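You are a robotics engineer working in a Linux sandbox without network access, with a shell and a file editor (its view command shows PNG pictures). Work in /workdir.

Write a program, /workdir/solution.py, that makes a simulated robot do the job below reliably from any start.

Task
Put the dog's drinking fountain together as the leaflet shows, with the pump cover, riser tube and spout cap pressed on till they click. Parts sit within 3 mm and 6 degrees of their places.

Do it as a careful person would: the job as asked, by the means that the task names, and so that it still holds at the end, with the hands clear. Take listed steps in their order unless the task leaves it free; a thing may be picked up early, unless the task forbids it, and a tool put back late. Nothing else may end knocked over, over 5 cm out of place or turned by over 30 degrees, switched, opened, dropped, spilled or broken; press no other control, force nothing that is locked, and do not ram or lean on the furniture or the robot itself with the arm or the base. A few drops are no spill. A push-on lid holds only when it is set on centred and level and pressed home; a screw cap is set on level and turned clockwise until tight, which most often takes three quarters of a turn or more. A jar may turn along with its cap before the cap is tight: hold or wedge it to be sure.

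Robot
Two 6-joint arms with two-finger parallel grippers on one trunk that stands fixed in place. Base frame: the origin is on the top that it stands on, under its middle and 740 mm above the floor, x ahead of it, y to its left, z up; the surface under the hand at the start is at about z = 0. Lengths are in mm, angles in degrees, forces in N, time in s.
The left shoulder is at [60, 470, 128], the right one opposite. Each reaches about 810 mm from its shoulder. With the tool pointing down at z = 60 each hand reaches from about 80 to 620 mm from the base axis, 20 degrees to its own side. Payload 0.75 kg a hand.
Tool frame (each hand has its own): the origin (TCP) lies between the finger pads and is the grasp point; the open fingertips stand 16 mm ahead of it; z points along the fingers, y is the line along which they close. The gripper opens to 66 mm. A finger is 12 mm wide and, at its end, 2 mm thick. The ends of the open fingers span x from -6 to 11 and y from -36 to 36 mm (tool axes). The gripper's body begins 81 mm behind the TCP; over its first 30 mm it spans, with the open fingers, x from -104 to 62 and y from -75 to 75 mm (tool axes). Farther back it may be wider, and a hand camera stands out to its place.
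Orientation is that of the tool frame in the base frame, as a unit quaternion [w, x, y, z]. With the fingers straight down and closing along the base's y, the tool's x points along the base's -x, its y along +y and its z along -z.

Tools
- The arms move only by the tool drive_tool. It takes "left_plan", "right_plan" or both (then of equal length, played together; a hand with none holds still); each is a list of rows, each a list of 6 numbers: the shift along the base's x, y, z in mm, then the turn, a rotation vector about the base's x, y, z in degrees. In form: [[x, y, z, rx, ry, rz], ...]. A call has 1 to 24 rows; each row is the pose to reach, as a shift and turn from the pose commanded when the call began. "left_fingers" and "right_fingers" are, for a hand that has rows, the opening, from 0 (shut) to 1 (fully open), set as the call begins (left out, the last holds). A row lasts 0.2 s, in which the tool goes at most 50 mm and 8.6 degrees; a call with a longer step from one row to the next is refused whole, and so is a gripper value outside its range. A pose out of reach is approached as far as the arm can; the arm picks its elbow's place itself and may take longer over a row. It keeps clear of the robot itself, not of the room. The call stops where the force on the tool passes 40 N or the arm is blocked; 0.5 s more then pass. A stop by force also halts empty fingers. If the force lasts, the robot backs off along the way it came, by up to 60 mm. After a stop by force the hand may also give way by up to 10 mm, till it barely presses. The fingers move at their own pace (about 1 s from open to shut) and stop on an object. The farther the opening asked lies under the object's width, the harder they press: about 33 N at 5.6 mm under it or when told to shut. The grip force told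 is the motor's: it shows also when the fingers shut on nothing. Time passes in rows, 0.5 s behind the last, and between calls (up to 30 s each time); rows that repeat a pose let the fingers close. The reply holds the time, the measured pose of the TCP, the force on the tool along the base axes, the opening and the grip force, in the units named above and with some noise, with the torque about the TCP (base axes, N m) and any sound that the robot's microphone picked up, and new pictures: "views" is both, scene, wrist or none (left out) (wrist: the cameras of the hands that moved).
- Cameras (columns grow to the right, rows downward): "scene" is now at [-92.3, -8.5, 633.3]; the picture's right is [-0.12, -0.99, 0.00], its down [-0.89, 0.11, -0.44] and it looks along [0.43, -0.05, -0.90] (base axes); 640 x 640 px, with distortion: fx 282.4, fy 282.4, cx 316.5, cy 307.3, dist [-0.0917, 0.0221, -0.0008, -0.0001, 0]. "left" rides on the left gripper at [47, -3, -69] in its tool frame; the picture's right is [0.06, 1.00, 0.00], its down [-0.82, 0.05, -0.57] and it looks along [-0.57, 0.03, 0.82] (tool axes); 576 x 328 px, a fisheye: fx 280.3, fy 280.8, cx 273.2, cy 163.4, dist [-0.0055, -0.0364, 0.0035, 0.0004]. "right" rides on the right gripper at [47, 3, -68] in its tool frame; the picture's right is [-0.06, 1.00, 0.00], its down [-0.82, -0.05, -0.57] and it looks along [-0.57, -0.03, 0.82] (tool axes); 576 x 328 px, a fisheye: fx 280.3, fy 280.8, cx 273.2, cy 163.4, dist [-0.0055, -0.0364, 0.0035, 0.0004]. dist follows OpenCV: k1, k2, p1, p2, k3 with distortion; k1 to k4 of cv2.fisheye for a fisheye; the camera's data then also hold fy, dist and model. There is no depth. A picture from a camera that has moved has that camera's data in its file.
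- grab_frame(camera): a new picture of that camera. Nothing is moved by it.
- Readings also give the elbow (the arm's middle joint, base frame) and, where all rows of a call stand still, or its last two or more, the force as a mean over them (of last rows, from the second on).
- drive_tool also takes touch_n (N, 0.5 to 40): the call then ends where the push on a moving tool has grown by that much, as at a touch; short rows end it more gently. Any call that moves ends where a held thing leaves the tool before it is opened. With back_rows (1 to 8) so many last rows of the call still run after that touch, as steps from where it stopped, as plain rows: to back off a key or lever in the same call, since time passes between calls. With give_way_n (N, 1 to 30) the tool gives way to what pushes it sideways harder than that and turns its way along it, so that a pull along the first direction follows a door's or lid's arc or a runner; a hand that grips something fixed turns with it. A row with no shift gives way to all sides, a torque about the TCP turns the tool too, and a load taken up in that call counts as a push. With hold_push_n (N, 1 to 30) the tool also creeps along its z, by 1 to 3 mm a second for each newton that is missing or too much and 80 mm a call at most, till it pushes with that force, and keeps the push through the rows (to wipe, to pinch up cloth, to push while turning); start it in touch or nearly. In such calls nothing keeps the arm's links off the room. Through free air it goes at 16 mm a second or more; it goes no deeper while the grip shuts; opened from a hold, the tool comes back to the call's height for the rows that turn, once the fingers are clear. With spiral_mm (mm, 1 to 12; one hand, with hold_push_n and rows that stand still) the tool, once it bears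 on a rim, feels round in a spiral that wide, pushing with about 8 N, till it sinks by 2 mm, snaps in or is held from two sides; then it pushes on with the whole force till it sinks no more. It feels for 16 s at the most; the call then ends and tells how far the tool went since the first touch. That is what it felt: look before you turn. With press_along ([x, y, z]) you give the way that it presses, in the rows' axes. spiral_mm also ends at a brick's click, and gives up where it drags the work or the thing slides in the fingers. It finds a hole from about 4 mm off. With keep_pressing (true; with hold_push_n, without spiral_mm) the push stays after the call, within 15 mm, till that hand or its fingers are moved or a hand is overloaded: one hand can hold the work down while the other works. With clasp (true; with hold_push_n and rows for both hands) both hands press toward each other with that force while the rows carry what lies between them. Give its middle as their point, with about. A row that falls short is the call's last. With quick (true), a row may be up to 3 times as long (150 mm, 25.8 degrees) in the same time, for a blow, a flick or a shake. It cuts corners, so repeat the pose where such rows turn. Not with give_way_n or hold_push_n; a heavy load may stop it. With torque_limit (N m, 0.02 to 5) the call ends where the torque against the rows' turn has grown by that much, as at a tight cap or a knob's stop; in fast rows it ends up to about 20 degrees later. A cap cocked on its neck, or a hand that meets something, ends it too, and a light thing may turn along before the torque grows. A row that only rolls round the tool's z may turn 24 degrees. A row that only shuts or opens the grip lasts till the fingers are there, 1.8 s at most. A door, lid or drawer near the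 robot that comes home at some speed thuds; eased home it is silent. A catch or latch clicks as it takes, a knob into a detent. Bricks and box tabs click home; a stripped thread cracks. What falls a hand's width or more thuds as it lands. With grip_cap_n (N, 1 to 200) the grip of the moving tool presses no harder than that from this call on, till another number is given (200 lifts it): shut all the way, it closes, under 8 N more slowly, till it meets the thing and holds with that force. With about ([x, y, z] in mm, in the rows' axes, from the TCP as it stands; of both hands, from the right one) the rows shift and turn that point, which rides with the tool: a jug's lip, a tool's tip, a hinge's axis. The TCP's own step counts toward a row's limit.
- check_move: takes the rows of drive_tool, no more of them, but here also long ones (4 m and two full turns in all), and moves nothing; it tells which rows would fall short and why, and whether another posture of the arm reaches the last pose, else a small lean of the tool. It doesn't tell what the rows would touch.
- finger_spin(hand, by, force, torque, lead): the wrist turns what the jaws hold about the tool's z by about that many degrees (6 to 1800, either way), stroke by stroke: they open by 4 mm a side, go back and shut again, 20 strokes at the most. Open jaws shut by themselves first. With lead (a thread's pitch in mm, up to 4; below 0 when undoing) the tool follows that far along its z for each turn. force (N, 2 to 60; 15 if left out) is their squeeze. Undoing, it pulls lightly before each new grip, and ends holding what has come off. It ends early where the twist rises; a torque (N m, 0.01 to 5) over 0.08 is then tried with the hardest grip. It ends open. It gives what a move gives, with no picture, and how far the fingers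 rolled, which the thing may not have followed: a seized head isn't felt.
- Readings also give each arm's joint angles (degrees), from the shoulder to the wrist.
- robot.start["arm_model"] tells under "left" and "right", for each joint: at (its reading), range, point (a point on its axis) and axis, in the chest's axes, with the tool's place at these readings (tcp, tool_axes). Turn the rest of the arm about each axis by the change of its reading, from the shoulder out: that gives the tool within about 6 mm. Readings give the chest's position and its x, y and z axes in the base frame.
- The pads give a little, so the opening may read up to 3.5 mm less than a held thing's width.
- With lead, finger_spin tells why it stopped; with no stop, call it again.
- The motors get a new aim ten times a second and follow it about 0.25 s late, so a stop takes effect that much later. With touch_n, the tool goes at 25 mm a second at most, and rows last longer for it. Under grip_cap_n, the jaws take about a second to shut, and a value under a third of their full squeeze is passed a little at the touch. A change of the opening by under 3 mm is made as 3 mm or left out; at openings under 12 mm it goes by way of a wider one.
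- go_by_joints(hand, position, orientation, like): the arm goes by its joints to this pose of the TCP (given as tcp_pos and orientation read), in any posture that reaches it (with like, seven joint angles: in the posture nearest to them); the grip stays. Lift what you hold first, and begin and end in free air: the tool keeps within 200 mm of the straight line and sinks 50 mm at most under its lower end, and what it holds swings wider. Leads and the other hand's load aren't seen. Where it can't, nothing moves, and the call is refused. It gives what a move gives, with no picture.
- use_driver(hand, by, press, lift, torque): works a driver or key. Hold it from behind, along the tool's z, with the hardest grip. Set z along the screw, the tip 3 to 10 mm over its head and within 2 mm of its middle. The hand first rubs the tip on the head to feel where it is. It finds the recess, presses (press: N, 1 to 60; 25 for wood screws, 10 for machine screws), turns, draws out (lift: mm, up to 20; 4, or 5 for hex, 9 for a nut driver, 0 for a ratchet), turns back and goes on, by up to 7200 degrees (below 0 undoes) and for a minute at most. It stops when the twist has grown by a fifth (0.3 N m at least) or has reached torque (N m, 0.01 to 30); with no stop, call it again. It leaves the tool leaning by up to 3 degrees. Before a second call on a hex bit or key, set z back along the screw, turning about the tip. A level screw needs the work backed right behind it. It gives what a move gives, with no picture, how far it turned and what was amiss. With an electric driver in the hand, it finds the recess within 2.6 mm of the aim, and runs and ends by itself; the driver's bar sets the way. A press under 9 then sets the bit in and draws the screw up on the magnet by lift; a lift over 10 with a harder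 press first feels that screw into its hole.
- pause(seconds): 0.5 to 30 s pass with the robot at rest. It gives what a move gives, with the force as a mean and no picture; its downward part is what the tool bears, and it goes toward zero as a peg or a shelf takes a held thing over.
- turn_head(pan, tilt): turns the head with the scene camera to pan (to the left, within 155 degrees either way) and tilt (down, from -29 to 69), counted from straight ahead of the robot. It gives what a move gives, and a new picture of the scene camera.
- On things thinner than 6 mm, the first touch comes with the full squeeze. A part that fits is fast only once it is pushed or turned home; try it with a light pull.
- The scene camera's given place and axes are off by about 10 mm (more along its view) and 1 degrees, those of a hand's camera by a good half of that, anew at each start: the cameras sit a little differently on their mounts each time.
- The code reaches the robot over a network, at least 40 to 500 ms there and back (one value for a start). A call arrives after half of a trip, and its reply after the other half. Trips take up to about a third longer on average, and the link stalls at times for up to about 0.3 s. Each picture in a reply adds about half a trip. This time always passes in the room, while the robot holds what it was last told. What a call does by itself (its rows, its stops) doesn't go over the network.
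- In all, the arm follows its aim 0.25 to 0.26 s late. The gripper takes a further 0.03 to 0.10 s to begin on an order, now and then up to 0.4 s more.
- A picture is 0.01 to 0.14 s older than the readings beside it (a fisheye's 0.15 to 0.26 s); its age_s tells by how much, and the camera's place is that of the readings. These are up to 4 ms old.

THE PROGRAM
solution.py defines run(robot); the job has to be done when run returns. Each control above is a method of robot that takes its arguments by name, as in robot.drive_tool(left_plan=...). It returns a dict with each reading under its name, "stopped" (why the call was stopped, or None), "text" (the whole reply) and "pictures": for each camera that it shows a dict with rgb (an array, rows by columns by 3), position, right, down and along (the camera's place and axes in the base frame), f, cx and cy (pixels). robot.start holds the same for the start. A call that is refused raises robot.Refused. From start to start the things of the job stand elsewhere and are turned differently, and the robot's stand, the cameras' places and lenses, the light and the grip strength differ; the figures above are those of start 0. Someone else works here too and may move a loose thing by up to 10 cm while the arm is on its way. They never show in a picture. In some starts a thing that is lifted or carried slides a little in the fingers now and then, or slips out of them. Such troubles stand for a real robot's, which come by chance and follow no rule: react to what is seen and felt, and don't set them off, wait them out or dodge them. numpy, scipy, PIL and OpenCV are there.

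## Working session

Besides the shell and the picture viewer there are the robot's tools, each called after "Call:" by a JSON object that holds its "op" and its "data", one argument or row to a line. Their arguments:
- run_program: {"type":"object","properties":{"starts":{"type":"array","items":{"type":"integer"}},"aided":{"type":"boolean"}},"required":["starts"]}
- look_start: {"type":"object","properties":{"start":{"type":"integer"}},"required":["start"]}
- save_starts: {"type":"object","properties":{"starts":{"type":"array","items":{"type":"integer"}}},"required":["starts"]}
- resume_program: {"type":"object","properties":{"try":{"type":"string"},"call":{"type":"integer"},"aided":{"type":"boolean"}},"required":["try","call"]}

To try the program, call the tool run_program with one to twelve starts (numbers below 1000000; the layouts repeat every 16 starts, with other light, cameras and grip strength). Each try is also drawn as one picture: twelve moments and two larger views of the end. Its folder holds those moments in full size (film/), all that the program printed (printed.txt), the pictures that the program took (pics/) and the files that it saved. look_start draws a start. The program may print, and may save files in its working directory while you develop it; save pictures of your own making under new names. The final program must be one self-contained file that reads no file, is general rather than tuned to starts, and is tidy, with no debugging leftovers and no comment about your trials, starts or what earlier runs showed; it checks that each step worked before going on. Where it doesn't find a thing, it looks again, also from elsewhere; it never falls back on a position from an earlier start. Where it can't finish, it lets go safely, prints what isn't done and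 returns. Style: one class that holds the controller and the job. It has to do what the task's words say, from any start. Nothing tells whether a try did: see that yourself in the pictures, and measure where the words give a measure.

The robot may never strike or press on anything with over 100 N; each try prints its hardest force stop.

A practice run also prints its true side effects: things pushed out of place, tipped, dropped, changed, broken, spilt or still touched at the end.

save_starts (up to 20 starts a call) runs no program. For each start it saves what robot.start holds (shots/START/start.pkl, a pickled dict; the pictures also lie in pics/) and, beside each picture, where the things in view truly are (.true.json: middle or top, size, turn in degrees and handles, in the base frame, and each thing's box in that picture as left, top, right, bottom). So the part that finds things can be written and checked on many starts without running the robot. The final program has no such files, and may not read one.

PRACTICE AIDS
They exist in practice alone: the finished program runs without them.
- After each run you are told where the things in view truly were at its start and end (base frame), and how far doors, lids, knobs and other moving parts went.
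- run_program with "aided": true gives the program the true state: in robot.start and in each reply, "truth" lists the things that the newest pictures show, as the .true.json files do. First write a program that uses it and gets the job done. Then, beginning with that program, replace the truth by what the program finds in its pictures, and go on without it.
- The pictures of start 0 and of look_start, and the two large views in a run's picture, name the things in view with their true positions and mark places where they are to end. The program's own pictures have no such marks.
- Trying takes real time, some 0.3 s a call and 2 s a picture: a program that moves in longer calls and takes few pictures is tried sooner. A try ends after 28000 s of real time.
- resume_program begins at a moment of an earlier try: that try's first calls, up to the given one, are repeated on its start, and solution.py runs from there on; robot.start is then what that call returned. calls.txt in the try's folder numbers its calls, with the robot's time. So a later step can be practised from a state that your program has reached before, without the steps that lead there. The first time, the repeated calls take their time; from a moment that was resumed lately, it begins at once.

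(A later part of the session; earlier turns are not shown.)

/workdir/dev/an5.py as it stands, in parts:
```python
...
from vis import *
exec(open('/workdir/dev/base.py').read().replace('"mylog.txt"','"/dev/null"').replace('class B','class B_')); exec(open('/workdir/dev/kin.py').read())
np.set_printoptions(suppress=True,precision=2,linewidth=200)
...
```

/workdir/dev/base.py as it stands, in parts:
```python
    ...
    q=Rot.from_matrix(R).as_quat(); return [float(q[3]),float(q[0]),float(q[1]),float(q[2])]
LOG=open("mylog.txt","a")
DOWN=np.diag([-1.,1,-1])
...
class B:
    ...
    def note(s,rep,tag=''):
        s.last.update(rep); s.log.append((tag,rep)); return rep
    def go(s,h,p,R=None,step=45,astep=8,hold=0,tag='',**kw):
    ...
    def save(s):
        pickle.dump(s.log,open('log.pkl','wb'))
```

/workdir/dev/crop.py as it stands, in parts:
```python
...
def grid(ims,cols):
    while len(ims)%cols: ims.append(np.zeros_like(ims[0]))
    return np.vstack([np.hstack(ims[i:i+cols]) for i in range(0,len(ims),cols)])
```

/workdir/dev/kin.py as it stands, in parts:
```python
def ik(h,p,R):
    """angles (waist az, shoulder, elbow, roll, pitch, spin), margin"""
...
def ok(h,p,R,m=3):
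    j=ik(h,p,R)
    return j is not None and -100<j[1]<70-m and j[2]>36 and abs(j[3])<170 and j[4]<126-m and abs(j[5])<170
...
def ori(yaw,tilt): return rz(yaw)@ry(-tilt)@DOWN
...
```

View /workdir/start0/pics/000_scene.png

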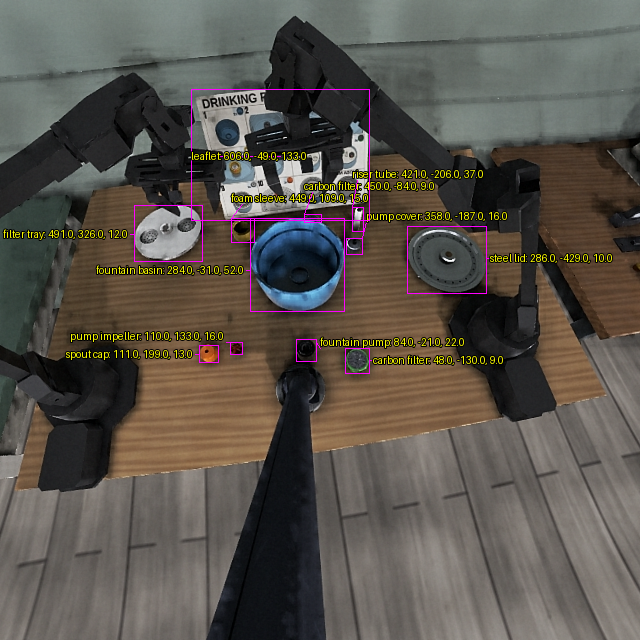

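```bash
cd /workdir; python3 - <<'E'
import pickle,json,glob,numpy as np
L=pickle.load(open('runs/004_start8/log.pkl','rb'))
print(len(L)); 
for t,r in L[:3]: print(t,[k for k in r])
for t,r in L:
    if 'truth' in r and r['truth']: print(json.dumps(r['truth'][0])); print(r['text'][:1500]); break
print(open(glob.glob('shots/0/pics/*scene*.true.json')[0]).read()[:2500])
E
ls runs/004_start8 runs/007_start2; ls pics | head -50
```

```text
71
 ['stopped', 'text', 'time_s', 'left_tcp_pos', 'left_orientation', 'left_force', 'left_moment', 'left_opening', 'left_grip_force', 'left_joint angles', 'left_elbow', 'right_tcp_pos', 'right_orientation', 'right_force', 'right_moment', 'right_opening', 'right_grip_force', 'right_joint angles', 'right_elbow', "left joints allow a turn about the tool's z of", 'chest position', 'chest axes', 'head pan, tilt', 'truth', 'pictures']
 ['stopped', 'text', 'time_s', 'left_tcp_pos', 'left_orientation', 'left_force', 'left_moment', 'left_opening', 'left_grip_force', 'left_joint angles', 'left_elbow', 'right_tcp_pos', 'right_orientation', 'right_force', 'right_moment', 'right_opening', 'right_grip_force', 'right_joint angles', 'right_elbow', "right joints allow a turn about the tool's z of", 'chest position', 'chest axes', 'head pan, tilt', 'truth', 'pictures']
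 ['stopped', 'text', 'time_s', 'left_tcp_pos', 'left_orientation', 'left_force', 'left_moment', 'left_opening', 'left_grip_force', 'left_joint angles', 'left_elbow', 'right_tcp_pos', 'right_orientation', 'right_force', 'right_moment', 'right_opening', 'right_grip_force', 'right_joint angles', 'right_elbow', "left joints allow a turn about the tool's z of", 'chest position', 'chest axes', 'head pan, tilt', 'truth', 'pictures']
{"name": "fountain basin", "centre": [335.0, -40.0, 52.0], "size": [212.0, 212.0, 104.0], "yaw": -90.0, "tilt": 0, "foot_top_z": [0.0, 104.0]}
time_s: 1.3
left_tcp_pos: [299.6, 348.3, 198.9]
left_orientation: [-0.004, 0.003, 1.0, 0.0]
left_force: [6.2, -5.1, 2.9]
left_moment: [0.15, 0.21, -0.01]
left_opening: 65.9
left_grip_force: 0.1
left_joint angles: [26.7, -16.4, 0.0, 112.9, 0.3, 84.0, 26.4]
left_elbow: [35.0, 482.0, 432.8]
right_tcp_pos: [350.0, -46.8, 245.7]
right_orientation: [-0.004, -0.002, 1.0, -0.006]
right_force: [-1.9, -1.1, 1.9]
right_moment: [-0.03, -0.07, -0.03]
right_opening: 65.9
right_grip_force: 0.1
right_joint angles: [55.6, 46.1, 0.0, 13.3, 0.0, 121.4, 55.4]
right_elbow: [206.0, -258.0, 293.1]
left joints allow a turn about the tool's z of: [200.0, -140.0]
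chest position: [-0.1, 0.1, 128.0]
chest axes: [[1.0, 0.0, 0.0], [0.0, 1.0, 0.0], [0.0, 0.0, 1.0]]
head pan, tilt: [-5.1, 63.9]
{"time_s": 0.0, "things": [{"name": "fountain basin", "centre": [284.0, -31.0, 52.0], "size": [212.0, 212.0, 104.0], "yaw": -93.0, "tilt": 0, "foot_top_z": [0.0, 104.0], "box": [250, 218, 344, 311]}, {"name": "fountain pump", "centre": [84.0, -21.0, 22.0], "size": [40.0, 40.0, 44.0], "yaw": -89.0, "tilt": 0, "foot_top_z": [0.0, 44.0], "box": [296, 339, 316, 361]}, {"name": "pump impeller", "centre": [110.0, 133.0, 16.0], "size": [24.0, 24.0, 32.0], "yaw": 151.0, "tilt": 0, "foot_top_z": [0.0, 32.0], "box": [230, 342, 242, 354]}, {"name": "foam sleeve", "centre": [449.0, 109.0, 15.0], "size": [58.0, 58.0, 30.0], "yaw": 18.0, "tilt": 0, "foot_top_z": [0.0, 30.0], "box": [231, 218, 254, 242]}, {"name": "filter tray", "centre": [491.0, 326.0, 12.0], "size": [194.0, 194.0, 24.0], "yaw": 102.0, "tilt": 0, "foot_top_z": [0.0, 24.0], "box": [134, 205, 202, 261]}, {"name": "carbon filter", "centre": [48.0, -130.0, 9.0], "size": [52.0, 52.0, 18.0], "yaw": 98.0, "tilt": 0, "foot_top_z": [0.0, 18.0], "box": [345, 348, 369, 373]}, {"name": "carbon filter", "centre": [450.0, -84.0, 9.0], "size": [52.0, 52.0, 18.0], "yaw": -35.0, "tilt": 0, "foot_top_z": [0.0, 18.0], "box": [304, 214, 321, 222]}, {"name": "steel lid", "centre": [286.0, -429.0, 10.0], "size": [212.0, 212.0, 20.0], "yaw": 83.0, "tilt": 0, "foot_top_z": [0.0, 20.0], "box": [407, 226, 486, 293]}, {"name": "pump cover", "centre": [358.0, -187.0, 16.0], "size": [40.0, 40.0, 32.0], "yaw": -98.0, "tilt": 0, "foot_top_z": [0.0, 32.0], "box": [346, 238, 362, 254]}, {"name": "riser tube", "centre": [421.0, -206.0, 37.0], "size": [18.0, 18.0, 74.0], "yaw": -68.0, "tilt": 0, "foot_top_z": [0.0, 74.0], "box":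 [352, 207, 363, 231]}, {"name": "spout cap", "centre": [111.0, 199.0, 13.0], "size": [38.0, 38.0, 26.0], "yaw": 158.0, "tilt": 0, "foot_top_z": [0.0, 26.0], "box": [199, 345, 218, 362]}, {"name": "leaflet", "centre": [606.0, -49.0, 133.0], "size": [420.0, 193.0, 265.0], "yaw": -89.0, "tilt": 0, "foot_top_z": [0.0, 265.0], "box": [191, 89, 369, 220]}]}
runs/004_start8:
calls.txt
film
film.png
log.pkl
mylog.txt
pics
printed.txt
solution.py

runs/007_start2:
calls.txt
film
film.png
log.pkl
mylog.txt
pics
printed.txt
solution.py
a.png
b.png
m0.png
m1.png
m2.png
m3.png
```

```bash
cd /workdir; python3 - <<'E'
import json,glob,numpy as np
names=['fountain basin','fountain pump','pump impeller','pump cover','foam sleeve','riser tube','filter tray','carbon filter','steel lid','spout cap','leaflet']
for s in range(16):
    T={}
    for f in glob.glob(f'shots/{s}/pics/*.true.json'):
        d=json.load(open(f)); d=d if isinstance(d,list) else d.get('things',d)
        for x in d:
            c=x.get('centre') or x.get('middle'); T[(x['name'],round(c[0]),round(c[1]))]=x
    print(s,' '.join(f"{n.split()[-1][:4]}({a},{b})" for (n,a,b) in sorted(T,key=lambda k:names.index(k[0]) if k[0] in names else 99)))
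E
```

```text
0 basi(284,-31) pump(84,-21) impe(110,133) cove(358,-187) slee(449,109) tube(421,-206) tray(491,326) filt(48,-130) filt(450,-84) lid(286,-429) cap(111,199) leaf(606,-49)
1 basi(335,-40) pump(373,146) impe(486,-47) cove(231,295) slee(490,146) tube(511,-105) tray(430,369) filt(186,-270) filt(287,-200) lid(367,-486) cap(154,241) nut(230,-985)
2 basi(363,-105) pump(149,-12) impe(632,94) cove(249,264) slee(314,61) tube(445,-267) tray(391,248) filt(356,-267) filt(114,-194) lid(292,-467) cap(135,122) leaf(599,-182)
3 basi(349,-33) pump(153,89) impe(158,157) cove(154,257) slee(435,137) tube(319,-194) tray(469,381) filt(175,-183) filt(505,-131) lid(273,-439) cap(268,172)
4 basi(266,-100) pump(458,-186) impe(241,226) cove(280,59) slee(402,91) tube(265,-315) tray(440,256) filt(429,-20) filt(335,-275) lid(297,-472) cap(205,150) leaf(600,-138)
5 basi(286,-91) pump(103,-64) impe(133,36) cove(287,135) slee(457,-26) tube(371,-325) tray(438,323) filt(411,-387) filt(277,-304) lid(340,-549) cap(66,226) leaf(605,-73)
6 basi(279,-89) pump(222,-258) impe(435,21) cove(256,79) slee(348,68) tube(432,-225) tray(343,228) filt(101,-145) filt(115,-272) lid(320,-520) cap(187,213) leaf(609,-47)
7 basi(290,-70) pump(446,30) impe(135,265) cove(175,163) slee(455,-58) tube(365,-278) tray(340,231) filt(54,-163) filt(242,-245) lid(302,-480) cap(75,175) leaf(605,-45)
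8 basi(335,-40) pump(328,-199) impe(245,166) cove(344,122) slee(449,120) tube(478,-216) tray(531,312) filt(499,-100) filt(167,41) lid(446,-419) cap(188,254) leaf(661,-56)
9 basi(260,-126) pump(130,87) impe(269,28) cove(55,172) slee(422,0) tube(262,-265) tray(368,173) filt(186,-306) filt(417,-156) lid(412,-468) cap(206,204) leaf(602,-85)
10 basi(290,-33) pump(289,164) impe(470,-52) cove(142,226) slee(472,30) tube(434,-207) tray(476,348) filt(473,-144) filt(335,-207) lid(290,-403) cap(406,205) leaf(655,-55)
11 basi(270,-20) pump(205,271) impe(89,146) cove(462,-21) slee(471,62) tube(431,-89) tray(426,398) filt(149,-294) filt(501,-170) lid(333,-492) cap(353,182) leaf(650,-87)
12 basi(355,-56) pump(205,126) impe(172,213) cove(167,-53) slee(477,120) tube(381,-223) tray(464,363) filt(293,-246) filt(167,-135) lid(350,-432) cap(97,339) leaf(643,-87)
13 basi(335,-40) pump(159,151) impe(233,250) cove(328,188) slee(492,146) tube(491,-120) tray(497,364) filt(151,-55) filt(503,-52) lid(312,-353) cap(413,126) leaf(656,-23)
14 basi(323,-94) pump(207,71) impe(149,-93) cove(14,100) slee(135,5) tube(310,-240) tray(304,252) filt(231,-265) filt(80,-126) lid(310,-458) cap(62,236) leaf(557,-83)
15 basi(285,-90) pump(251,97) impe(144,213) cove(435,-94) slee(414,127) tube(358,-229) tray(497,307) filt(109,-80) filt(221,-267) lid(359,-491) cap(137,91) leaf(589,-102)
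```

```bash
cd /workdir; cat > dev/e6.py <<'E'
def run(robot):
    b=B(robot); b.log.append(('start',dict(robot.start)))
    poses=[((300,-300,230),60,10),((430,-270,230),90,0),((330,-240,200),100,-10),((140,-250,220),80,0),((200,-300,230),-10,0),((260,-420,230),10,0)]
    for h,sg in (('left',-1),('right',1)):
        for p,yaw,tilt in poses:
            b.go(h,[p[0],p[1]*sg,p[2]],ori(yaw*sg,tilt),hold=2,views='wrist',tag='survey')
        b.go(h,[260,-470*sg,220],DOWN)
    b.note(robot.turn_head(pan=0,tilt=57),'scene')
    b.save()
E
cat dev/base.py dev/kin.py dev/e6.py > solution.py; python3 - <<'E'
exec(open('/workdir/solution.py').read().replace('"mylog.txt"','"/dev/null"'))
for p,yaw,tilt in [((300,-300,230),60,10),((430,-270,230),90,0),((330,-240,200),100,-10),((140,-250,220),80,0),((200,-300,230),-10,0),((260,-420,230),10,0),((260,-470,220),0,0)]:
    print(ik('right',p,ori(yaw,tilt)).round(0),ok('right',p,ori(yaw,tilt)))
E
python3 - <<'E'
import json,glob
for s in range(16):
    d=json.load(open(glob.glob(f'/workdir/shots/{s}/pics/*scene*.true.json')[0]))['things']
    print(s,[(x['name'][-5:],x['yaw']) for x in d if x['name'] in('fountain basin','leaflet','filter tray')])
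E
```

```text
[ 32. -18. 109.   5.  80. -28.] True
[ 28.  12.  74.   0.  94. -62.] True
[ 45.   3.  92.  -8.  90. -55.] True
[ 70. -24. 115.   0.  89. -10.] True
[ 51. -26. 115.  -0.  91.  61.] True
[ 14. -29. 117.   0.  92.   4.] True
[  0. -30. 120.   0.  91.   0.] True
0 [('basin', -93.0), (' tray', 102.0), ('aflet', -89.0)]
1 [('basin', -90.0), (' tray', 28.0)]
2 [('basin', -93.0), (' tray', -90.0), ('aflet', -86.0)]
3 [('basin', -90.0), (' tray', -167.0)]
4 [('basin', -91.0), (' tray', -81.0), ('aflet', -90.0)]
5 [('basin', -88.0), (' tray', -141.0), ('aflet', -90.0)]
6 [('basin', -89.0), (' tray', 176.0), ('aflet', -91.0)]
7 [('basin', -86.0), (' tray', 77.0), ('aflet', -91.0)]
8 [('basin', -90.0), (' tray', -36.0), ('aflet', -90.0)]
9 [('basin', -91.0), (' tray', 1.0), ('aflet', -89.0)]
10 [('basin', 77.0), (' tray', -86.0), ('aflet', -90.0)]
11 [('basin', -172.0), (' tray', -146.0), ('aflet', -88.0)]
12 [('basin', -96.0), (' tray', -35.0), ('aflet', -91.0)]
13 [('basin', -90.0), (' tray', 99.0), ('aflet', -91.0)]
14 [('basin', 177.0), (' tray', 91.0), ('aflet', -90.0)]
15 [('basin', -90.0), (' tray', -160.0), ('aflet', -94.0)]
```

Call:
{"op": "run_program", "data": {
  "starts": [16,17,18,19,20,21,22,23],
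  "aided": true
}}

```text
start 16: the program ran to its end; ended at 31 s after 15 calls; force stops 0; side effects: none; picture: runs/008_start16/film.png
truly, at the start (base frame, mm): fountain basin middle [284.0, -31.0, 52.0], turned -93.0 degrees; fountain pump middle [84.0, -21.0, 22.0], turned -89.0 degrees; pump impeller middle [110.0, 133.0, 16.0], turned 151.0 degrees; foam sleeve middle [449.0, 109.0, 15.0], turned 18.0 degrees; filter tray middle [491.0, 326.0, 12.0], turned 102.0 degrees; carbon filter middle [48.0, -130.0, 9.0], turned 98.0 degrees; carbon filter middle [450.0, -84.0, 9.0], turned -35.0 degrees; steel lid middle [286.0, -429.0, 10.0], turned 83.0 degrees; pump cover middle [358.0, -187.0, 16.0], turned -98.0 degrees; riser tube middle [421.0, -206.0, 37.0], turned -68.0 degrees; spout cap middle [111.0, 199.0, 13.0], turned 158.0 degrees; leaflet middle [606.0, -49.0, 133.0], turned -89.0 degrees
truly, at the end (base frame, mm): fountain basin middle [284.0, -31.0, 52.0], turned -93.0 degrees; fountain pump middle [84.0, -21.0, 22.0], turned -89.0 degrees; pump impeller middle [110.0, 133.0, 16.0], turned 151.0 degrees; foam sleeve middle [449.0, 109.0, 15.0], turned 18.0 degrees; filter tray middle [491.0, 326.0, 12.0], turned 102.0 degrees; carbon filter middle [48.0, -130.0, 9.0], turned 98.0 degrees; carbon filter middle [450.0, -84.0, 9.0], turned -35.0 degrees; steel lid middle [286.0, -429.0, 10.0], turned 83.0 degrees; pump cover middle [358.0, -187.0, 16.0], turned -98.0 degrees; riser tube middle [421.0, -206.0, 37.0], turned -68.0 degrees; spout cap middle [111.0, 199.0, 13.0], turned 158.0 degrees

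start 17: the program ran to its end; ended at 32 s after 15 calls; force stops 0; side effects: none; picture: runs/008_start17/film.png
truly, at the start (base frame, mm): fountain basin middle [335.0, -40.0, 52.0], turned -90.0 degrees; fountain pump middle [373.0, 146.0, 22.0], turned 104.0 degrees; foam sleeve middle [490.0, 146.0, 15.0], turned -20.0 degrees; filter tray middle [430.0, 369.0, 12.0], turned 28.0 degrees; carbon filter middle [186.0, -270.0, 9.0], turned -154.0 degrees; carbon filter middle [287.0, -200.0, 9.0], turned 128.0 degrees; steel lid middle [367.0, -486.0, 10.0], turned 56.0 degrees; pump cover middle [231.0, 295.0, 16.0], turned 160.0 degrees; riser tube middle [511.0, -105.0, 37.0], turned -105.0 degrees; spout cap middle [154.0, 241.0, 13.0], turned 160.0 degrees; leaflet middle [651.0, -46.0, 133.0], turned -90.0 degrees
truly, at the end (base frame, mm): fountain basin middle [335.0, -40.0, 52.0], turned -90.0 degrees; fountain pump middle [373.0, 146.0, 22.0], turned 104.0 degrees; foam sleeve middle [490.0, 146.0, 15.0], turned -20.0 degrees; filter tray middle [430.0, 369.0, 12.0], turned 28.0 degrees; carbon filter middle [186.0, -270.0, 9.0], turned -154.0 degrees; carbon filter middle [287.0, -200.0, 9.0], turned 128.0 degrees; steel lid middle [367.0, -486.0, 10.0], turned 56.0 degrees; pump cover middle [231.0, 295.0, 16.0], turned 160.0 degrees; riser tube middle [511.0, -105.0, 37.0], turned -105.0 degrees; spout cap middle [154.0, 241.0, 13.0], turned 160.0 degrees

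start 18: the program ran to its end; ended at 30 s after 15 calls; force stops 0; side effects: none; picture: runs/008_start18/film.png
truly, at the start (base frame, mm): fountain basin middle [363.0, -105.0, 52.0], turned -93.0 degrees; fountain pump middle [149.0, -12.0, 22.0], turned 74.0 degrees; pump impeller middle [632.0, 94.0, 16.0], turned 170.0 degrees; foam sleeve middle [314.0, 61.0, 15.0], turned 19.0 degrees; filter tray middle [391.0, 248.0, 12.0], turned -90.0 degrees; carbon filter middle [356.0, -267.0, 9.0], turned 23.0 degrees; carbon filter middle [114.0, -194.0, 9.0], turned -95.0 degrees; steel lid middle [292.0, -467.0, 10.0], turned -121.0 degrees; pump cover middle [249.0, 264.0, 16.0], turned 151.0 degrees; riser tube middle [445.0, -267.0, 37.0], turned -103.0 degrees; spout cap middle [135.0, 122.0, 13.0], turned -64.0 degrees; leaflet middle [599.0, -182.0, 133.0], turned -86.0 degrees
truly, at the end (base frame, mm): fountain basin middle [363.0, -105.0, 52.0], turned -93.0 degrees; fountain pump middle [149.0, -12.0, 22.0], turned 74.0 degrees; pump impeller middle [632.0, 94.0, 16.0], turned 170.0 degrees; foam sleeve middle [314.0, 61.0, 15.0], turned 19.0 degrees; filter tray middle [391.0, 248.0, 12.0], turned -90.0 degrees; carbon filter middle [356.0, -267.0, 9.0], turned 23.0 degrees; carbon filter middle [114.0, -194.0, 9.0], turned -95.0 degrees; steel lid middle [292.0, -467.0, 10.0], turned -121.0 degrees; pump cover middle [249.0, 264.0, 16.0], turned 151.0 degrees; riser tube middle [445.0, -267.0, 37.0], turned -103.0 degrees; spout cap middle [135.0, 122.0, 13.0], turned -64.0 degrees

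start 19: the program ran to its end; ended at 29 s after 15 calls; force stops 0; side effects: none; picture: runs/008_start19/film.png
truly, at the start (base frame, mm): fountain basin middle [349.0, -33.0, 52.0], turned -90.0 degrees; fountain pump middle [153.0, 89.0, 22.0], turned -132.0 degrees; pump impeller middle [158.0, 157.0, 16.0], turned 10.0 degrees; foam sleeve middle [435.0, 137.0, 15.0], turned -78.0 degrees; filter tray middle [469.0, 381.0, 12.0], turned -167.0 degrees; carbon filter middle [175.0, -183.0, 9.0], turned 94.0 degrees; carbon filter middle [505.0, -131.0, 9.0], turned 102.0 degrees; steel lid middle [273.0, -439.0, 10.0], turned -42.0 degrees; pump cover middle [154.0, 257.0, 16.0], turned -20.0 degrees; riser tube middle [319.0, -194.0, 37.0], turned -124.0 degrees; spout cap middle [268.0, 172.0, 13.0], turned 68.0 degrees; leaflet middle [654.0, -40.0, 133.0], turned -90.0 degrees
truly, at the end (base frame, mm): fountain basin middle [349.0, -33.0, 52.0], turned -90.0 degrees; fountain pump middle [153.0, 89.0, 22.0], turned -132.0 degrees; pump impeller middle [158.0, 157.0, 16.0], turned 10.0 degrees; foam sleeve middle [435.0, 137.0, 15.0], turned -78.0 degrees; filter tray middle [469.0, 381.0, 12.0], turned -167.0 degrees; carbon filter middle [175.0, -183.0, 9.0], turned 94.0 degrees; carbon filter middle [505.0, -131.0, 9.0], turned 102.0 degrees; steel lid middle [273.0, -439.0, 10.0], turned -42.0 degrees; pump cover middle [154.0, 257.0, 16.0], turned -20.0 degrees; riser tube middle [319.0, -194.0, 37.0], turned -124.0 degrees; spout cap middle [268.0, 172.0, 13.0], turned 68.0 degrees

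start 20: the program ran to its end; ended at 37 s after 15 calls; force stops 0; side effects: none; picture: runs/008_start20/film.png
truly, at the start (base frame, mm): fountain basin middle [266.0, -100.0, 52.0], turned -91.0 degrees; fountain pump middle [458.0, -186.0, 22.0], turned -161.0 degrees; pump impeller middle [241.0, 226.0, 16.0], turned -178.0 degrees; foam sleeve middle [402.0, 91.0, 15.0], turned -62.0 degrees; filter tray middle [440.0, 256.0, 12.0], turned -81.0 degrees; carbon filter middle [429.0, -20.0, 9.0], turned 80.0 degrees; carbon filter middle [335.0, -275.0, 9.0], turned -119.0 degrees; steel lid middle [297.0, -472.0, 10.0], turned 98.0 degrees; pump cover middle [280.0, 59.0, 16.0], turned -53.0 degrees; riser tube middle [265.0, -315.0, 37.0], turned -103.0 degrees; spout cap middle [205.0, 150.0, 13.0], turned -165.0 degrees; leaflet middle [600.0, -138.0, 133.0], turned -90.0 degrees
truly, at the end (base frame, mm): fountain basin middle [266.0, -100.0, 52.0], turned -91.0 degrees; fountain pump middle [458.0, -186.0, 22.0], turned -161.0 degrees; pump impeller middle [241.0, 226.0, 16.0], turned -178.0 degrees; foam sleeve middle [402.0, 91.0, 15.0], turned -62.0 degrees; filter tray middle [440.0, 256.0, 12.0], turned -81.0 degrees; carbon filter middle [429.0, -20.0, 9.0], turned 80.0 degrees; carbon filter middle [335.0, -275.0, 9.0], turned -119.0 degrees; steel lid middle [297.0, -472.0, 10.0], turned 98.0 degrees; pump cover middle [280.0, 59.0, 16.0], turned -53.0 degrees; riser tube middle [265.0, -315.0, 37.0], turned -103.0 degrees; spout cap middle [205.0, 150.0, 13.0], turned -165.0 degrees

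start 21: the program ran to its end; ended at 29 s after 15 calls; force stops 0; side effects: none; picture: runs/008_start21/film.png
truly, at the start (base frame, mm): fountain basin middle [286.0, -91.0, 52.0], turned -88.0 degrees; fountain pump middle [103.0, -64.0, 22.0], turned -104.0 degrees; pump impeller middle [133.0, 36.0, 16.0], turned 72.0 degrees; foam sleeve middle [457.0, -26.0, 15.0], turned -98.0 degrees; filter tray middle [438.0, 323.0, 12.0], turned -141.0 degrees; carbon filter middle [411.0, -387.0, 9.0], turned -26.0 degrees; carbon filter middle [277.0, -304.0, 9.0], turned -29.0 degrees; steel lid middle [340.0, -549.0, 10.0], turned 1.0 degrees; pump cover middle [287.0, 135.0, 16.0], turned -162.0 degrees; riser tube middle [371.0, -325.0, 37.0], turned -98.0 degrees; spout cap middle [66.0, 226.0, 13.0], turned -73.0 degrees; leaflet middle [605.0, -73.0, 133.0], turned -90.0 degrees
truly, at the end (base frame, mm): fountain basin middle [286.0, -91.0, 52.0], turned -88.0 degrees; fountain pump middle [103.0, -64.0, 22.0], turned -104.0 degrees; pump impeller middle [133.0, 36.0, 16.0], turned 72.0 degrees; foam sleeve middle [457.0, -26.0, 15.0], turned -98.0 degrees; filter tray middle [438.0, 323.0, 12.0], turned -141.0 degrees; carbon filter middle [411.0, -387.0, 9.0], turned -26.0 degrees; carbon filter middle [277.0, -304.0, 9.0], turned -29.0 degrees; steel lid middle [340.0, -549.0, 10.0], turned 1.0 degrees; pump cover middle [287.0, 135.0, 16.0], turned -162.0 degrees; riser tube middle [371.0, -325.0, 37.0], turned -98.0 degrees; spout cap middle [66.0, 226.0, 13.0], turned -73.0 degrees

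start 22: the program ran to its end; ended at 30 s after 15 calls; force stops 0; side effects: none; picture: runs/008_start22/film.png
truly, at the start (base frame, mm): fountain basin middle [279.0, -89.0, 52.0], turned -89.0 degrees; fountain pump middle [222.0, -258.0, 22.0], turned -111.0 degrees; pump impeller middle [435.0, 21.0, 16.0], turned -97.0 degrees; foam sleeve middle [348.0, 68.0, 15.0], turned 95.0 degrees; filter tray middle [343.0, 228.0, 12.0], turned 176.0 degrees; carbon filter middle [101.0, -145.0, 9.0], turned 117.0 degrees; carbon filter middle [115.0, -272.0, 9.0], turned -114.0 degrees; steel lid middle [320.0, -520.0, 10.0], turned -56.0 degrees; pump cover middle [256.0, 79.0, 16.0], turned -107.0 degrees; riser tube middle [432.0, -225.0, 37.0], turned -71.0 degrees; spout cap middle [187.0, 213.0, 13.0], turned -51.0 degrees; leaflet middle [609.0, -47.0, 133.0], turned -91.0 degrees
truly, at the end (base frame, mm): fountain basin middle [279.0, -89.0, 52.0], turned -89.0 degrees; fountain pump middle [222.0, -258.0, 22.0], turned -111.0 degrees; pump impeller middle [435.0, 21.0, 16.0], turned -97.0 degrees; foam sleeve middle [348.0, 68.0, 15.0], turned 95.0 degrees; filter tray middle [343.0, 228.0, 12.0], turned 176.0 degrees; carbon filter middle [101.0, -145.0, 9.0], turned 117.0 degrees; carbon filter middle [115.0, -272.0, 9.0], turned -114.0 degrees; steel lid middle [320.0, -520.0, 10.0], turned -56.0 degrees; pump cover middle [256.0, 79.0, 16.0], turned -107.0 degrees; riser tube middle [432.0, -225.0, 37.0], turned -71.0 degrees; spout cap middle [187.0, 213.0, 13.0], turned -51.0 degrees

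start 23: the program ran to its end; ended at 36 s after 15 calls; force stops 0; side effects: none; picture: runs/008_start23/film.png
truly, at the start (base frame, mm): fountain basin middle [290.0, -70.0, 52.0], turned -86.0 degrees; fountain pump middle [446.0, 30.0, 22.0], turned 83.0 degrees; pump impeller middle [135.0, 265.0, 16.0], turned 105.0 degrees; foam sleeve middle [455.0, -58.0, 15.0], turned -172.0 degrees; filter tray middle [340.0, 231.0, 12.0], turned 77.0 degrees; carbon filter middle [54.0, -163.0, 9.0], turned -23.0 degrees; carbon filter middle [242.0, -245.0, 9.0], turned -9.0 degrees; steel lid middle [302.0, -480.0, 10.0], turned -76.0 degrees; pump cover middle [175.0, 163.0, 16.0], turned 119.0 degrees; riser tube middle [365.0, -278.0, 37.0], turned -53.0 degrees; spout cap middle [75.0, 175.0, 13.0], turned 7.0 degrees; leaflet middle [605.0, -45.0, 133.0], turned -91.0 degrees
truly, at the end (base frame, mm): fountain basin middle [290.0, -70.0, 52.0], turned -86.0 degrees; fountain pump middle [446.0, 30.0, 22.0], turned 83.0 degrees; pump impeller middle [135.0, 265.0, 16.0], turned 105.0 degrees; foam sleeve middle [455.0, -58.0, 15.0], turned -172.0 degrees; filter tray middle [340.0, 231.0, 12.0], turned 77.0 degrees; carbon filter middle [54.0, -163.0, 9.0], turned -23.0 degrees; carbon filter middle [242.0, -245.0, 9.0], turned -9.0 degrees; steel lid middle [302.0, -480.0, 10.0], turned -76.0 degrees; pump cover middle [175.0, 163.0, 16.0], turned 119.0 degrees; riser tube middle [365.0, -278.0, 37.0], turned -53.0 degrees; spout cap middle [75.0, 175.0, 13.0], turned 7.0 degrees
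```

Call:
{"op": "run_program", "data": {
  "starts": [24,25,26,27,28,29,30,31],
  "aided": true
}}

```text
start 24: the program ran to its end; ended at 33 s after 15 calls; force stops 0; side effects: none; picture: runs/009_start24/film.png
truly, at the start (base frame, mm): fountain basin middle [335.0, -40.0, 52.0], turned -90.0 degrees; fountain pump middle [328.0, -199.0, 22.0], turned 79.0 degrees; pump impeller middle [245.0, 166.0, 16.0], turned 176.0 degrees; foam sleeve middle [449.0, 120.0, 15.0], turned -157.0 degrees; filter tray middle [531.0, 312.0, 12.0], turned -36.0 degrees; carbon filter middle [499.0, -100.0, 9.0], turned 38.0 degrees; carbon filter middle [167.0, 41.0, 9.0], turned 89.0 degrees; steel lid middle [446.0, -419.0, 10.0], turned 106.0 degrees; pump cover middle [344.0, 122.0, 16.0], turned -5.0 degrees; riser tube middle [478.0, -216.0, 37.0], turned -85.0 degrees; spout cap middle [188.0, 254.0, 13.0], turned -40.0 degrees
truly, at the end (base frame, mm): fountain basin middle [335.0, -40.0, 52.0], turned -90.0 degrees; fountain pump middle [328.0, -199.0, 22.0], turned 79.0 degrees; pump impeller middle [245.0, 166.0, 16.0], turned 176.0 degrees; foam sleeve middle [449.0, 120.0, 15.0], turned -157.0 degrees; filter tray middle [531.0, 312.0, 12.0], turned -36.0 degrees; carbon filter middle [499.0, -100.0, 9.0], turned 38.0 degrees; carbon filter middle [167.0, 41.0, 9.0], turned 89.0 degrees; steel lid middle [446.0, -419.0, 10.0], turned 106.0 degrees; pump cover middle [344.0, 122.0, 16.0], turned -5.0 degrees; riser tube middle [478.0, -216.0, 37.0], turned -85.0 degrees; spout cap middle [188.0, 254.0, 13.0], turned -40.0 degrees

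start 25: the program ran to its end; ended at 33 s after 15 calls; force stops 0; side effects: none; picture: runs/009_start25/film.png
truly, at the start (base frame, mm): fountain basin middle [260.0, -126.0, 52.0], turned -91.0 degrees; fountain pump middle [130.0, 87.0, 22.0], turned 107.0 degrees; pump impeller middle [269.0, 28.0, 16.0], turned -54.0 degrees; foam sleeve middle [422.0, 0.0, 15.0], turned 104.0 degrees; filter tray middle [368.0, 173.0, 12.0], turned 1.0 degrees; carbon filter middle [186.0, -306.0, 9.0], turned 110.0 degrees; carbon filter middle [417.0, -156.0, 9.0], turned 11.0 degrees; steel lid middle [412.0, -468.0, 10.0], turned 162.0 degrees; pump cover middle [55.0, 172.0, 16.0], turned -111.0 degrees; riser tube middle [262.0, -265.0, 37.0], turned -67.0 degrees; spout cap middle [206.0, 204.0, 13.0], turned -149.0 degrees; leaflet middle [602.0, -85.0, 133.0], turned -89.0 degrees
truly, at the end (base frame, mm): fountain basin middle [260.0, -126.0, 52.0], turned -91.0 degrees; fountain pump middle [130.0, 87.0, 22.0], turned 107.0 degrees; pump impeller middle [269.0, 28.0, 16.0], turned -54.0 degrees; foam sleeve middle [422.0, 0.0, 15.0], turned 104.0 degrees; filter tray middle [368.0, 173.0, 12.0], turned 1.0 degrees; carbon filter middle [186.0, -306.0, 9.0], turned 110.0 degrees; carbon filter middle [417.0, -156.0, 9.0], turned 11.0 degrees; steel lid middle [412.0, -468.0, 10.0], turned 162.0 degrees; pump cover middle [55.0, 172.0, 16.0], turned -111.0 degrees; riser tube middle [262.0, -265.0, 37.0], turned -67.0 degrees; spout cap middle [206.0, 204.0, 13.0], turned -149.0 degrees

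start 26: the program ran to its end; ended at 37 s after 15 calls; force stops 0; side effects: none; picture: runs/009_start26/film.png
truly, at the start (base frame, mm): fountain basin middle [290.0, -33.0, 52.0], turned 77.0 degrees; fountain pump middle [289.0, 164.0, 22.0], turned -4.0 degrees; pump impeller middle [470.0, -52.0, 16.0], turned 138.0 degrees; foam sleeve middle [472.0, 30.0, 15.0], turned -77.0 degrees; filter tray middle [476.0, 348.0, 12.0], turned -86.0 degrees; carbon filter middle [473.0, -144.0, 9.0], turned 165.0 degrees; carbon filter middle [335.0, -207.0, 9.0], turned -91.0 degrees; steel lid middle [290.0, -403.0, 10.0], turned 51.0 degrees; pump cover middle [142.0, 226.0, 16.0], turned 139.0 degrees; riser tube middle [434.0, -207.0, 37.0], turned -73.0 degrees; spout cap middle [406.0, 205.0, 13.0], turned 71.0 degrees; leaflet middle [655.0, -55.0, 133.0], turned -90.0 degrees
truly, at the end (base frame, mm): fountain basin middle [290.0, -33.0, 52.0], turned 77.0 degrees; fountain pump middle [289.0, 164.0, 22.0], turned -4.0 degrees; pump impeller middle [470.0, -52.0, 16.0], turned 138.0 degrees; foam sleeve middle [472.0, 30.0, 15.0], turned -77.0 degrees; filter tray middle [476.0, 348.0, 12.0], turned -86.0 degrees; carbon filter middle [473.0, -144.0, 9.0], turned 165.0 degrees; carbon filter middle [335.0, -207.0, 9.0], turned -91.0 degrees; steel lid middle [290.0, -403.0, 10.0], turned 51.0 degrees; pump cover middle [142.0, 226.0, 16.0], turned 139.0 degrees; riser tube middle [434.0, -207.0, 37.0], turned -73.0 degrees; spout cap middle [406.0, 205.0, 13.0], turned 71.0 degrees

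start 27: the program ran to its end; ended at 29 s after 15 calls; force stops 0; side effects: none; picture: runs/009_start27/film.png
truly, at the start (base frame, mm): fountain basin middle [270.0, -20.0, 52.0], turned -172.0 degrees; fountain pump middle [205.0, 271.0, 22.0], turned -106.0 degrees; pump impeller middle [89.0, 146.0, 16.0], turned 100.0 degrees; foam sleeve middle [471.0, 62.0, 15.0], turned 16.0 degrees; filter tray middle [426.0, 398.0, 12.0], turned -146.0 degrees; carbon filter middle [149.0, -294.0, 9.0], turned 166.0 degrees; carbon filter middle [501.0, -170.0, 9.0], turned -9.0 degrees; steel lid middle [333.0, -492.0, 10.0], turned 68.0 degrees; pump cover middle [462.0, -21.0, 16.0], turned -4.0 degrees; riser tube middle [431.0, -89.0, 37.0], turned -83.0 degrees; spout cap middle [353.0, 182.0, 13.0], turned -173.0 degrees; leaflet middle [650.0, -87.0, 133.0], turned -88.0 degrees
truly, at the end (base frame, mm): fountain basin middle [270.0, -20.0, 52.0], turned -172.0 degrees; fountain pump middle [205.0, 271.0, 22.0], turned -106.0 degrees; pump impeller middle [89.0, 146.0, 16.0], turned 100.0 degrees; foam sleeve middle [471.0, 62.0, 15.0], turned 16.0 degrees; filter tray middle [426.0, 398.0, 12.0], turned -146.0 degrees; carbon filter middle [149.0, -294.0, 9.0], turned 166.0 degrees; carbon filter middle [501.0, -170.0, 9.0], turned -9.0 degrees; steel lid middle [333.0, -492.0, 10.0], turned 68.0 degrees; pump cover middle [462.0, -21.0, 16.0], turned -4.0 degrees; riser tube middle [431.0, -89.0, 37.0], turned -83.0 degrees; spout cap middle [353.0, 182.0, 13.0], turned -173.0 degrees

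start 28: the program ran to its end; ended at 31 s after 15 calls; force stops 0; side effects: none; picture: runs/009_start28/film.png
truly, at the start (base frame, mm): fountain basin middle [355.0, -56.0, 52.0], turned -96.0 degrees; fountain pump middle [205.0, 126.0, 22.0], turned 80.0 degrees; pump impeller middle [172.0, 213.0, 16.0], turned -133.0 degrees; foam sleeve middle [477.0, 120.0, 15.0], turned 147.0 degrees; filter tray middle [464.0, 363.0, 12.0], turned -35.0 degrees; carbon filter middle [293.0, -246.0, 9.0], turned 180.0 degrees; carbon filter middle [167.0, -135.0, 9.0], turned 142.0 degrees; steel lid middle [350.0, -432.0, 10.0], turned 93.0 degrees; pump cover middle [167.0, -53.0, 16.0], turned 11.0 degrees; riser tube middle [381.0, -223.0, 37.0], turned -70.0 degrees; spout cap middle [97.0, 339.0, 13.0], turned -27.0 degrees; leaflet middle [643.0, -87.0, 133.0], turned -91.0 degrees
truly, at the end (base frame, mm): fountain basin middle [355.0, -56.0, 52.0], turned -96.0 degrees; fountain pump middle [205.0, 126.0, 22.0], turned 80.0 degrees; pump impeller middle [172.0, 213.0, 16.0], turned -133.0 degrees; foam sleeve middle [477.0, 120.0, 15.0], turned 147.0 degrees; filter tray middle [464.0, 363.0, 12.0], turned -35.0 degrees; carbon filter middle [293.0, -246.0, 9.0], turned 180.0 degrees; carbon filter middle [167.0, -135.0, 9.0], turned 142.0 degrees; steel lid middle [350.0, -432.0, 10.0], turned 93.0 degrees; pump cover middle [167.0, -53.0, 16.0], turned 11.0 degrees; riser tube middle [381.0, -223.0, 37.0], turned -70.0 degrees; spout cap middle [97.0, 339.0, 13.0], turned -27.0 degrees

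start 29: the program ran to its end; ended at 29 s after 15 calls; force stops 0; side effects: none; picture: runs/009_start29/film.png
truly, at the start (base frame, mm): fountain basin middle [335.0, -40.0, 52.0], turned -90.0 degrees; fountain pump middle [159.0, 151.0, 22.0], turned 31.0 degrees; pump impeller middle [233.0, 250.0, 16.0], turned -96.0 degrees; foam sleeve middle [492.0, 146.0, 15.0], turned 92.0 degrees; filter tray middle [497.0, 364.0, 12.0], turned 99.0 degrees; carbon filter middle [151.0, -55.0, 9.0], turned -170.0 degrees; carbon filter middle [503.0, -52.0, 9.0], turned -177.0 degrees; steel lid middle [312.0, -353.0, 10.0], turned -4.0 degrees; pump cover middle [328.0, 188.0, 16.0], turned 3.0 degrees; riser tube middle [491.0, -120.0, 37.0], turned -72.0 degrees; spout cap middle [413.0, 126.0, 13.0], turned 162.0 degrees; leaflet middle [656.0, -23.0, 133.0], turned -91.0 degrees
truly, at the end (base frame, mm): fountain basin middle [335.0, -40.0, 52.0], turned -90.0 degrees; fountain pump middle [159.0, 151.0, 22.0], turned 31.0 degrees; pump impeller middle [233.0, 250.0, 16.0], turned -96.0 degrees; foam sleeve middle [492.0, 146.0, 15.0], turned 92.0 degrees; filter tray middle [497.0, 364.0, 12.0], turned 99.0 degrees; carbon filter middle [151.0, -55.0, 9.0], turned -170.0 degrees; steel lid middle [312.0, -353.0, 10.0], turned -4.0 degrees; pump cover middle [328.0, 188.0, 16.0], turned 3.0 degrees; riser tube middle [491.0, -120.0, 37.0], turned -72.0 degrees; spout cap middle [413.0, 126.0, 13.0], turned 162.0 degrees

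start 30: the program ran to its end; ended at 33 s after 15 calls; force stops 0; side effects: none; picture: runs/009_start30/film.png
truly, at the start (base frame, mm): fountain basin middle [323.0, -94.0, 52.0], turned 177.0 degrees; fountain pump middle [207.0, 71.0, 22.0], turned -108.0 degrees; pump impeller middle [149.0, -93.0, 16.0], turned -136.0 degrees; foam sleeve middle [135.0, 5.0, 15.0], turned -93.0 degrees; filter tray middle [304.0, 252.0, 12.0], turned 91.0 degrees; carbon filter middle [231.0, -265.0, 9.0], turned -53.0 degrees; carbon filter middle [80.0, -126.0, 9.0], turned -13.0 degrees; steel lid middle [310.0, -458.0, 10.0], turned -94.0 degrees; pump cover middle [14.0, 100.0, 16.0], turned 145.0 degrees; riser tube middle [310.0, -240.0, 37.0], turned -103.0 degrees; spout cap middle [62.0, 236.0, 13.0], turned 70.0 degrees; leaflet middle [557.0, -83.0, 133.0], turned -90.0 degrees
truly, at the end (base frame, mm): fountain basin middle [323.0, -94.0, 52.0], turned 177.0 degrees; fountain pump middle [207.0, 71.0, 22.0], turned -108.0 degrees; pump impeller middle [149.0, -93.0, 16.0], turned -136.0 degrees; foam sleeve middle [135.0, 5.0, 15.0], turned -93.0 degrees; filter tray middle [304.0, 252.0, 12.0], turned 91.0 degrees; carbon filter middle [231.0, -265.0, 9.0], turned -53.0 degrees; carbon filter middle [80.0, -126.0, 9.0], turned -13.0 degrees; steel lid middle [310.0, -458.0, 10.0], turned -94.0 degrees; pump cover middle [14.0, 100.0, 16.0], turned 145.0 degrees; riser tube middle [310.0, -240.0, 37.0], turned -103.0 degrees; spout cap middle [62.0, 236.0, 13.0], turned 70.0 degrees

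start 31: the program ran to its end; ended at 32 s after 15 calls; force stops 0; side effects: none; picture: runs/009_start31/film.png
truly, at the start (base frame, mm): fountain basin middle [285.0, -90.0, 52.0], turned -90.0 degrees; fountain pump middle [251.0, 97.0, 22.0], turned 116.0 degrees; pump impeller middle [144.0, 213.0, 16.0], turned 12.0 degrees; foam sleeve middle [414.0, 127.0, 15.0], turned -54.0 degrees; filter tray middle [497.0, 307.0, 12.0], turned -160.0 degrees; carbon filter middle [109.0, -80.0, 9.0], turned -179.0 degrees; carbon filter middle [221.0, -267.0, 9.0], turned 72.0 degrees; steel lid middle [359.0, -491.0, 10.0], turned -157.0 degrees; pump cover middle [435.0, -94.0, 16.0], turned 145.0 degrees; riser tube middle [358.0, -229.0, 37.0], turned -79.0 degrees; spout cap middle [137.0, 91.0, 13.0], turned -34.0 degrees; leaflet middle [589.0, -102.0, 133.0], turned -94.0 degrees
truly, at the end (base frame, mm): fountain basin middle [285.0, -90.0, 52.0], turned -90.0 degrees; fountain pump middle [251.0, 97.0, 22.0], turned 116.0 degrees; pump impeller middle [144.0, 213.0, 16.0], turned 12.0 degrees; foam sleeve middle [414.0, 127.0, 15.0], turned -54.0 degrees; filter tray middle [497.0, 307.0, 12.0], turned -160.0 degrees; carbon filter middle [109.0, -80.0, 9.0], turned -179.0 degrees; carbon filter middle [221.0, -267.0, 9.0], turned 72.0 degrees; steel lid middle [359.0, -491.0, 10.0], turned -157.0 degrees; pump cover middle [435.0, -94.0, 16.0], turned 145.0 degrees; riser tube middle [358.0, -229.0, 37.0], turned -79.0 degrees; spout cap middle [137.0, 91.0, 13.0], turned -34.0 degrees
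```

```bash
cd /workdir; python3 - <<'E'
import pickle,glob,numpy as np,cv2,sys
sys.path.insert(0,'dev'); from crop import grid
L=pickle.load(open('runs/008_start16/log.pkl','rb'))
I=[r['pictures'][h]['rgb'][::-1,::-1,::-1] for t,r in L for h in('left','right') if h in r.get('pictures',{})]
print(len(I))
cv2.imwrite('pics/a.png',cv2.resize(grid(I[:15],3),None,fx=.8,fy=.8,interpolation=cv2.INTER_AREA))
E
```

```text
14
```

View /workdir/pics/a.png

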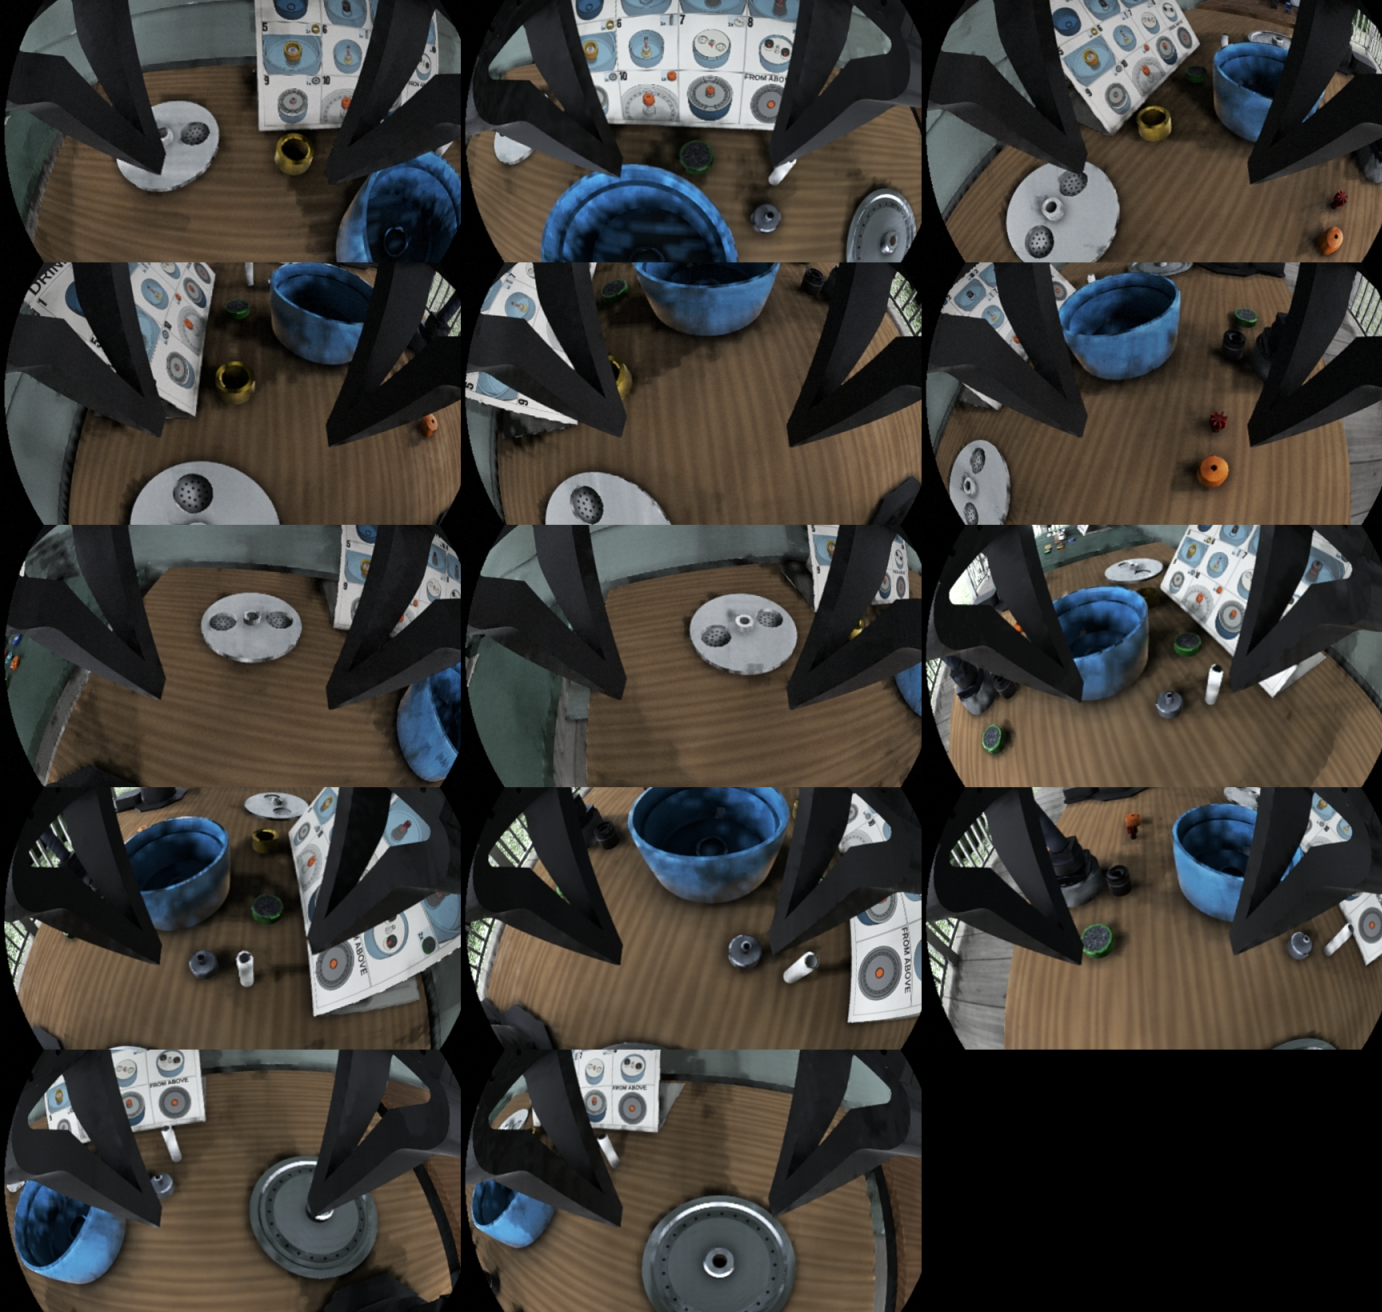

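```bash
cd /workdir; python3 - <<'E'
import pickle,glob,numpy as np,cv2,sys
sys.path.insert(0,'dev'); from crop import grid
I=[]
for s in range(16,32):
    L=pickle.load(open(glob.glob(f'runs/*_start{s}/log.pkl')[0],'rb'))
    P=[r['pictures'][h]['rgb'][::-1,::-1,::-1] for t,r in L for h in('left','right') if h in r.get('pictures',{})]
    I.append(P[8] if s%2 else P[2])
cv2.imwrite('pics/a.png',cv2.resize(grid(I,4),None,fx=.62,fy=.62,interpolation=cv2.INTER_AREA))
E
```

```text
(no output)
```

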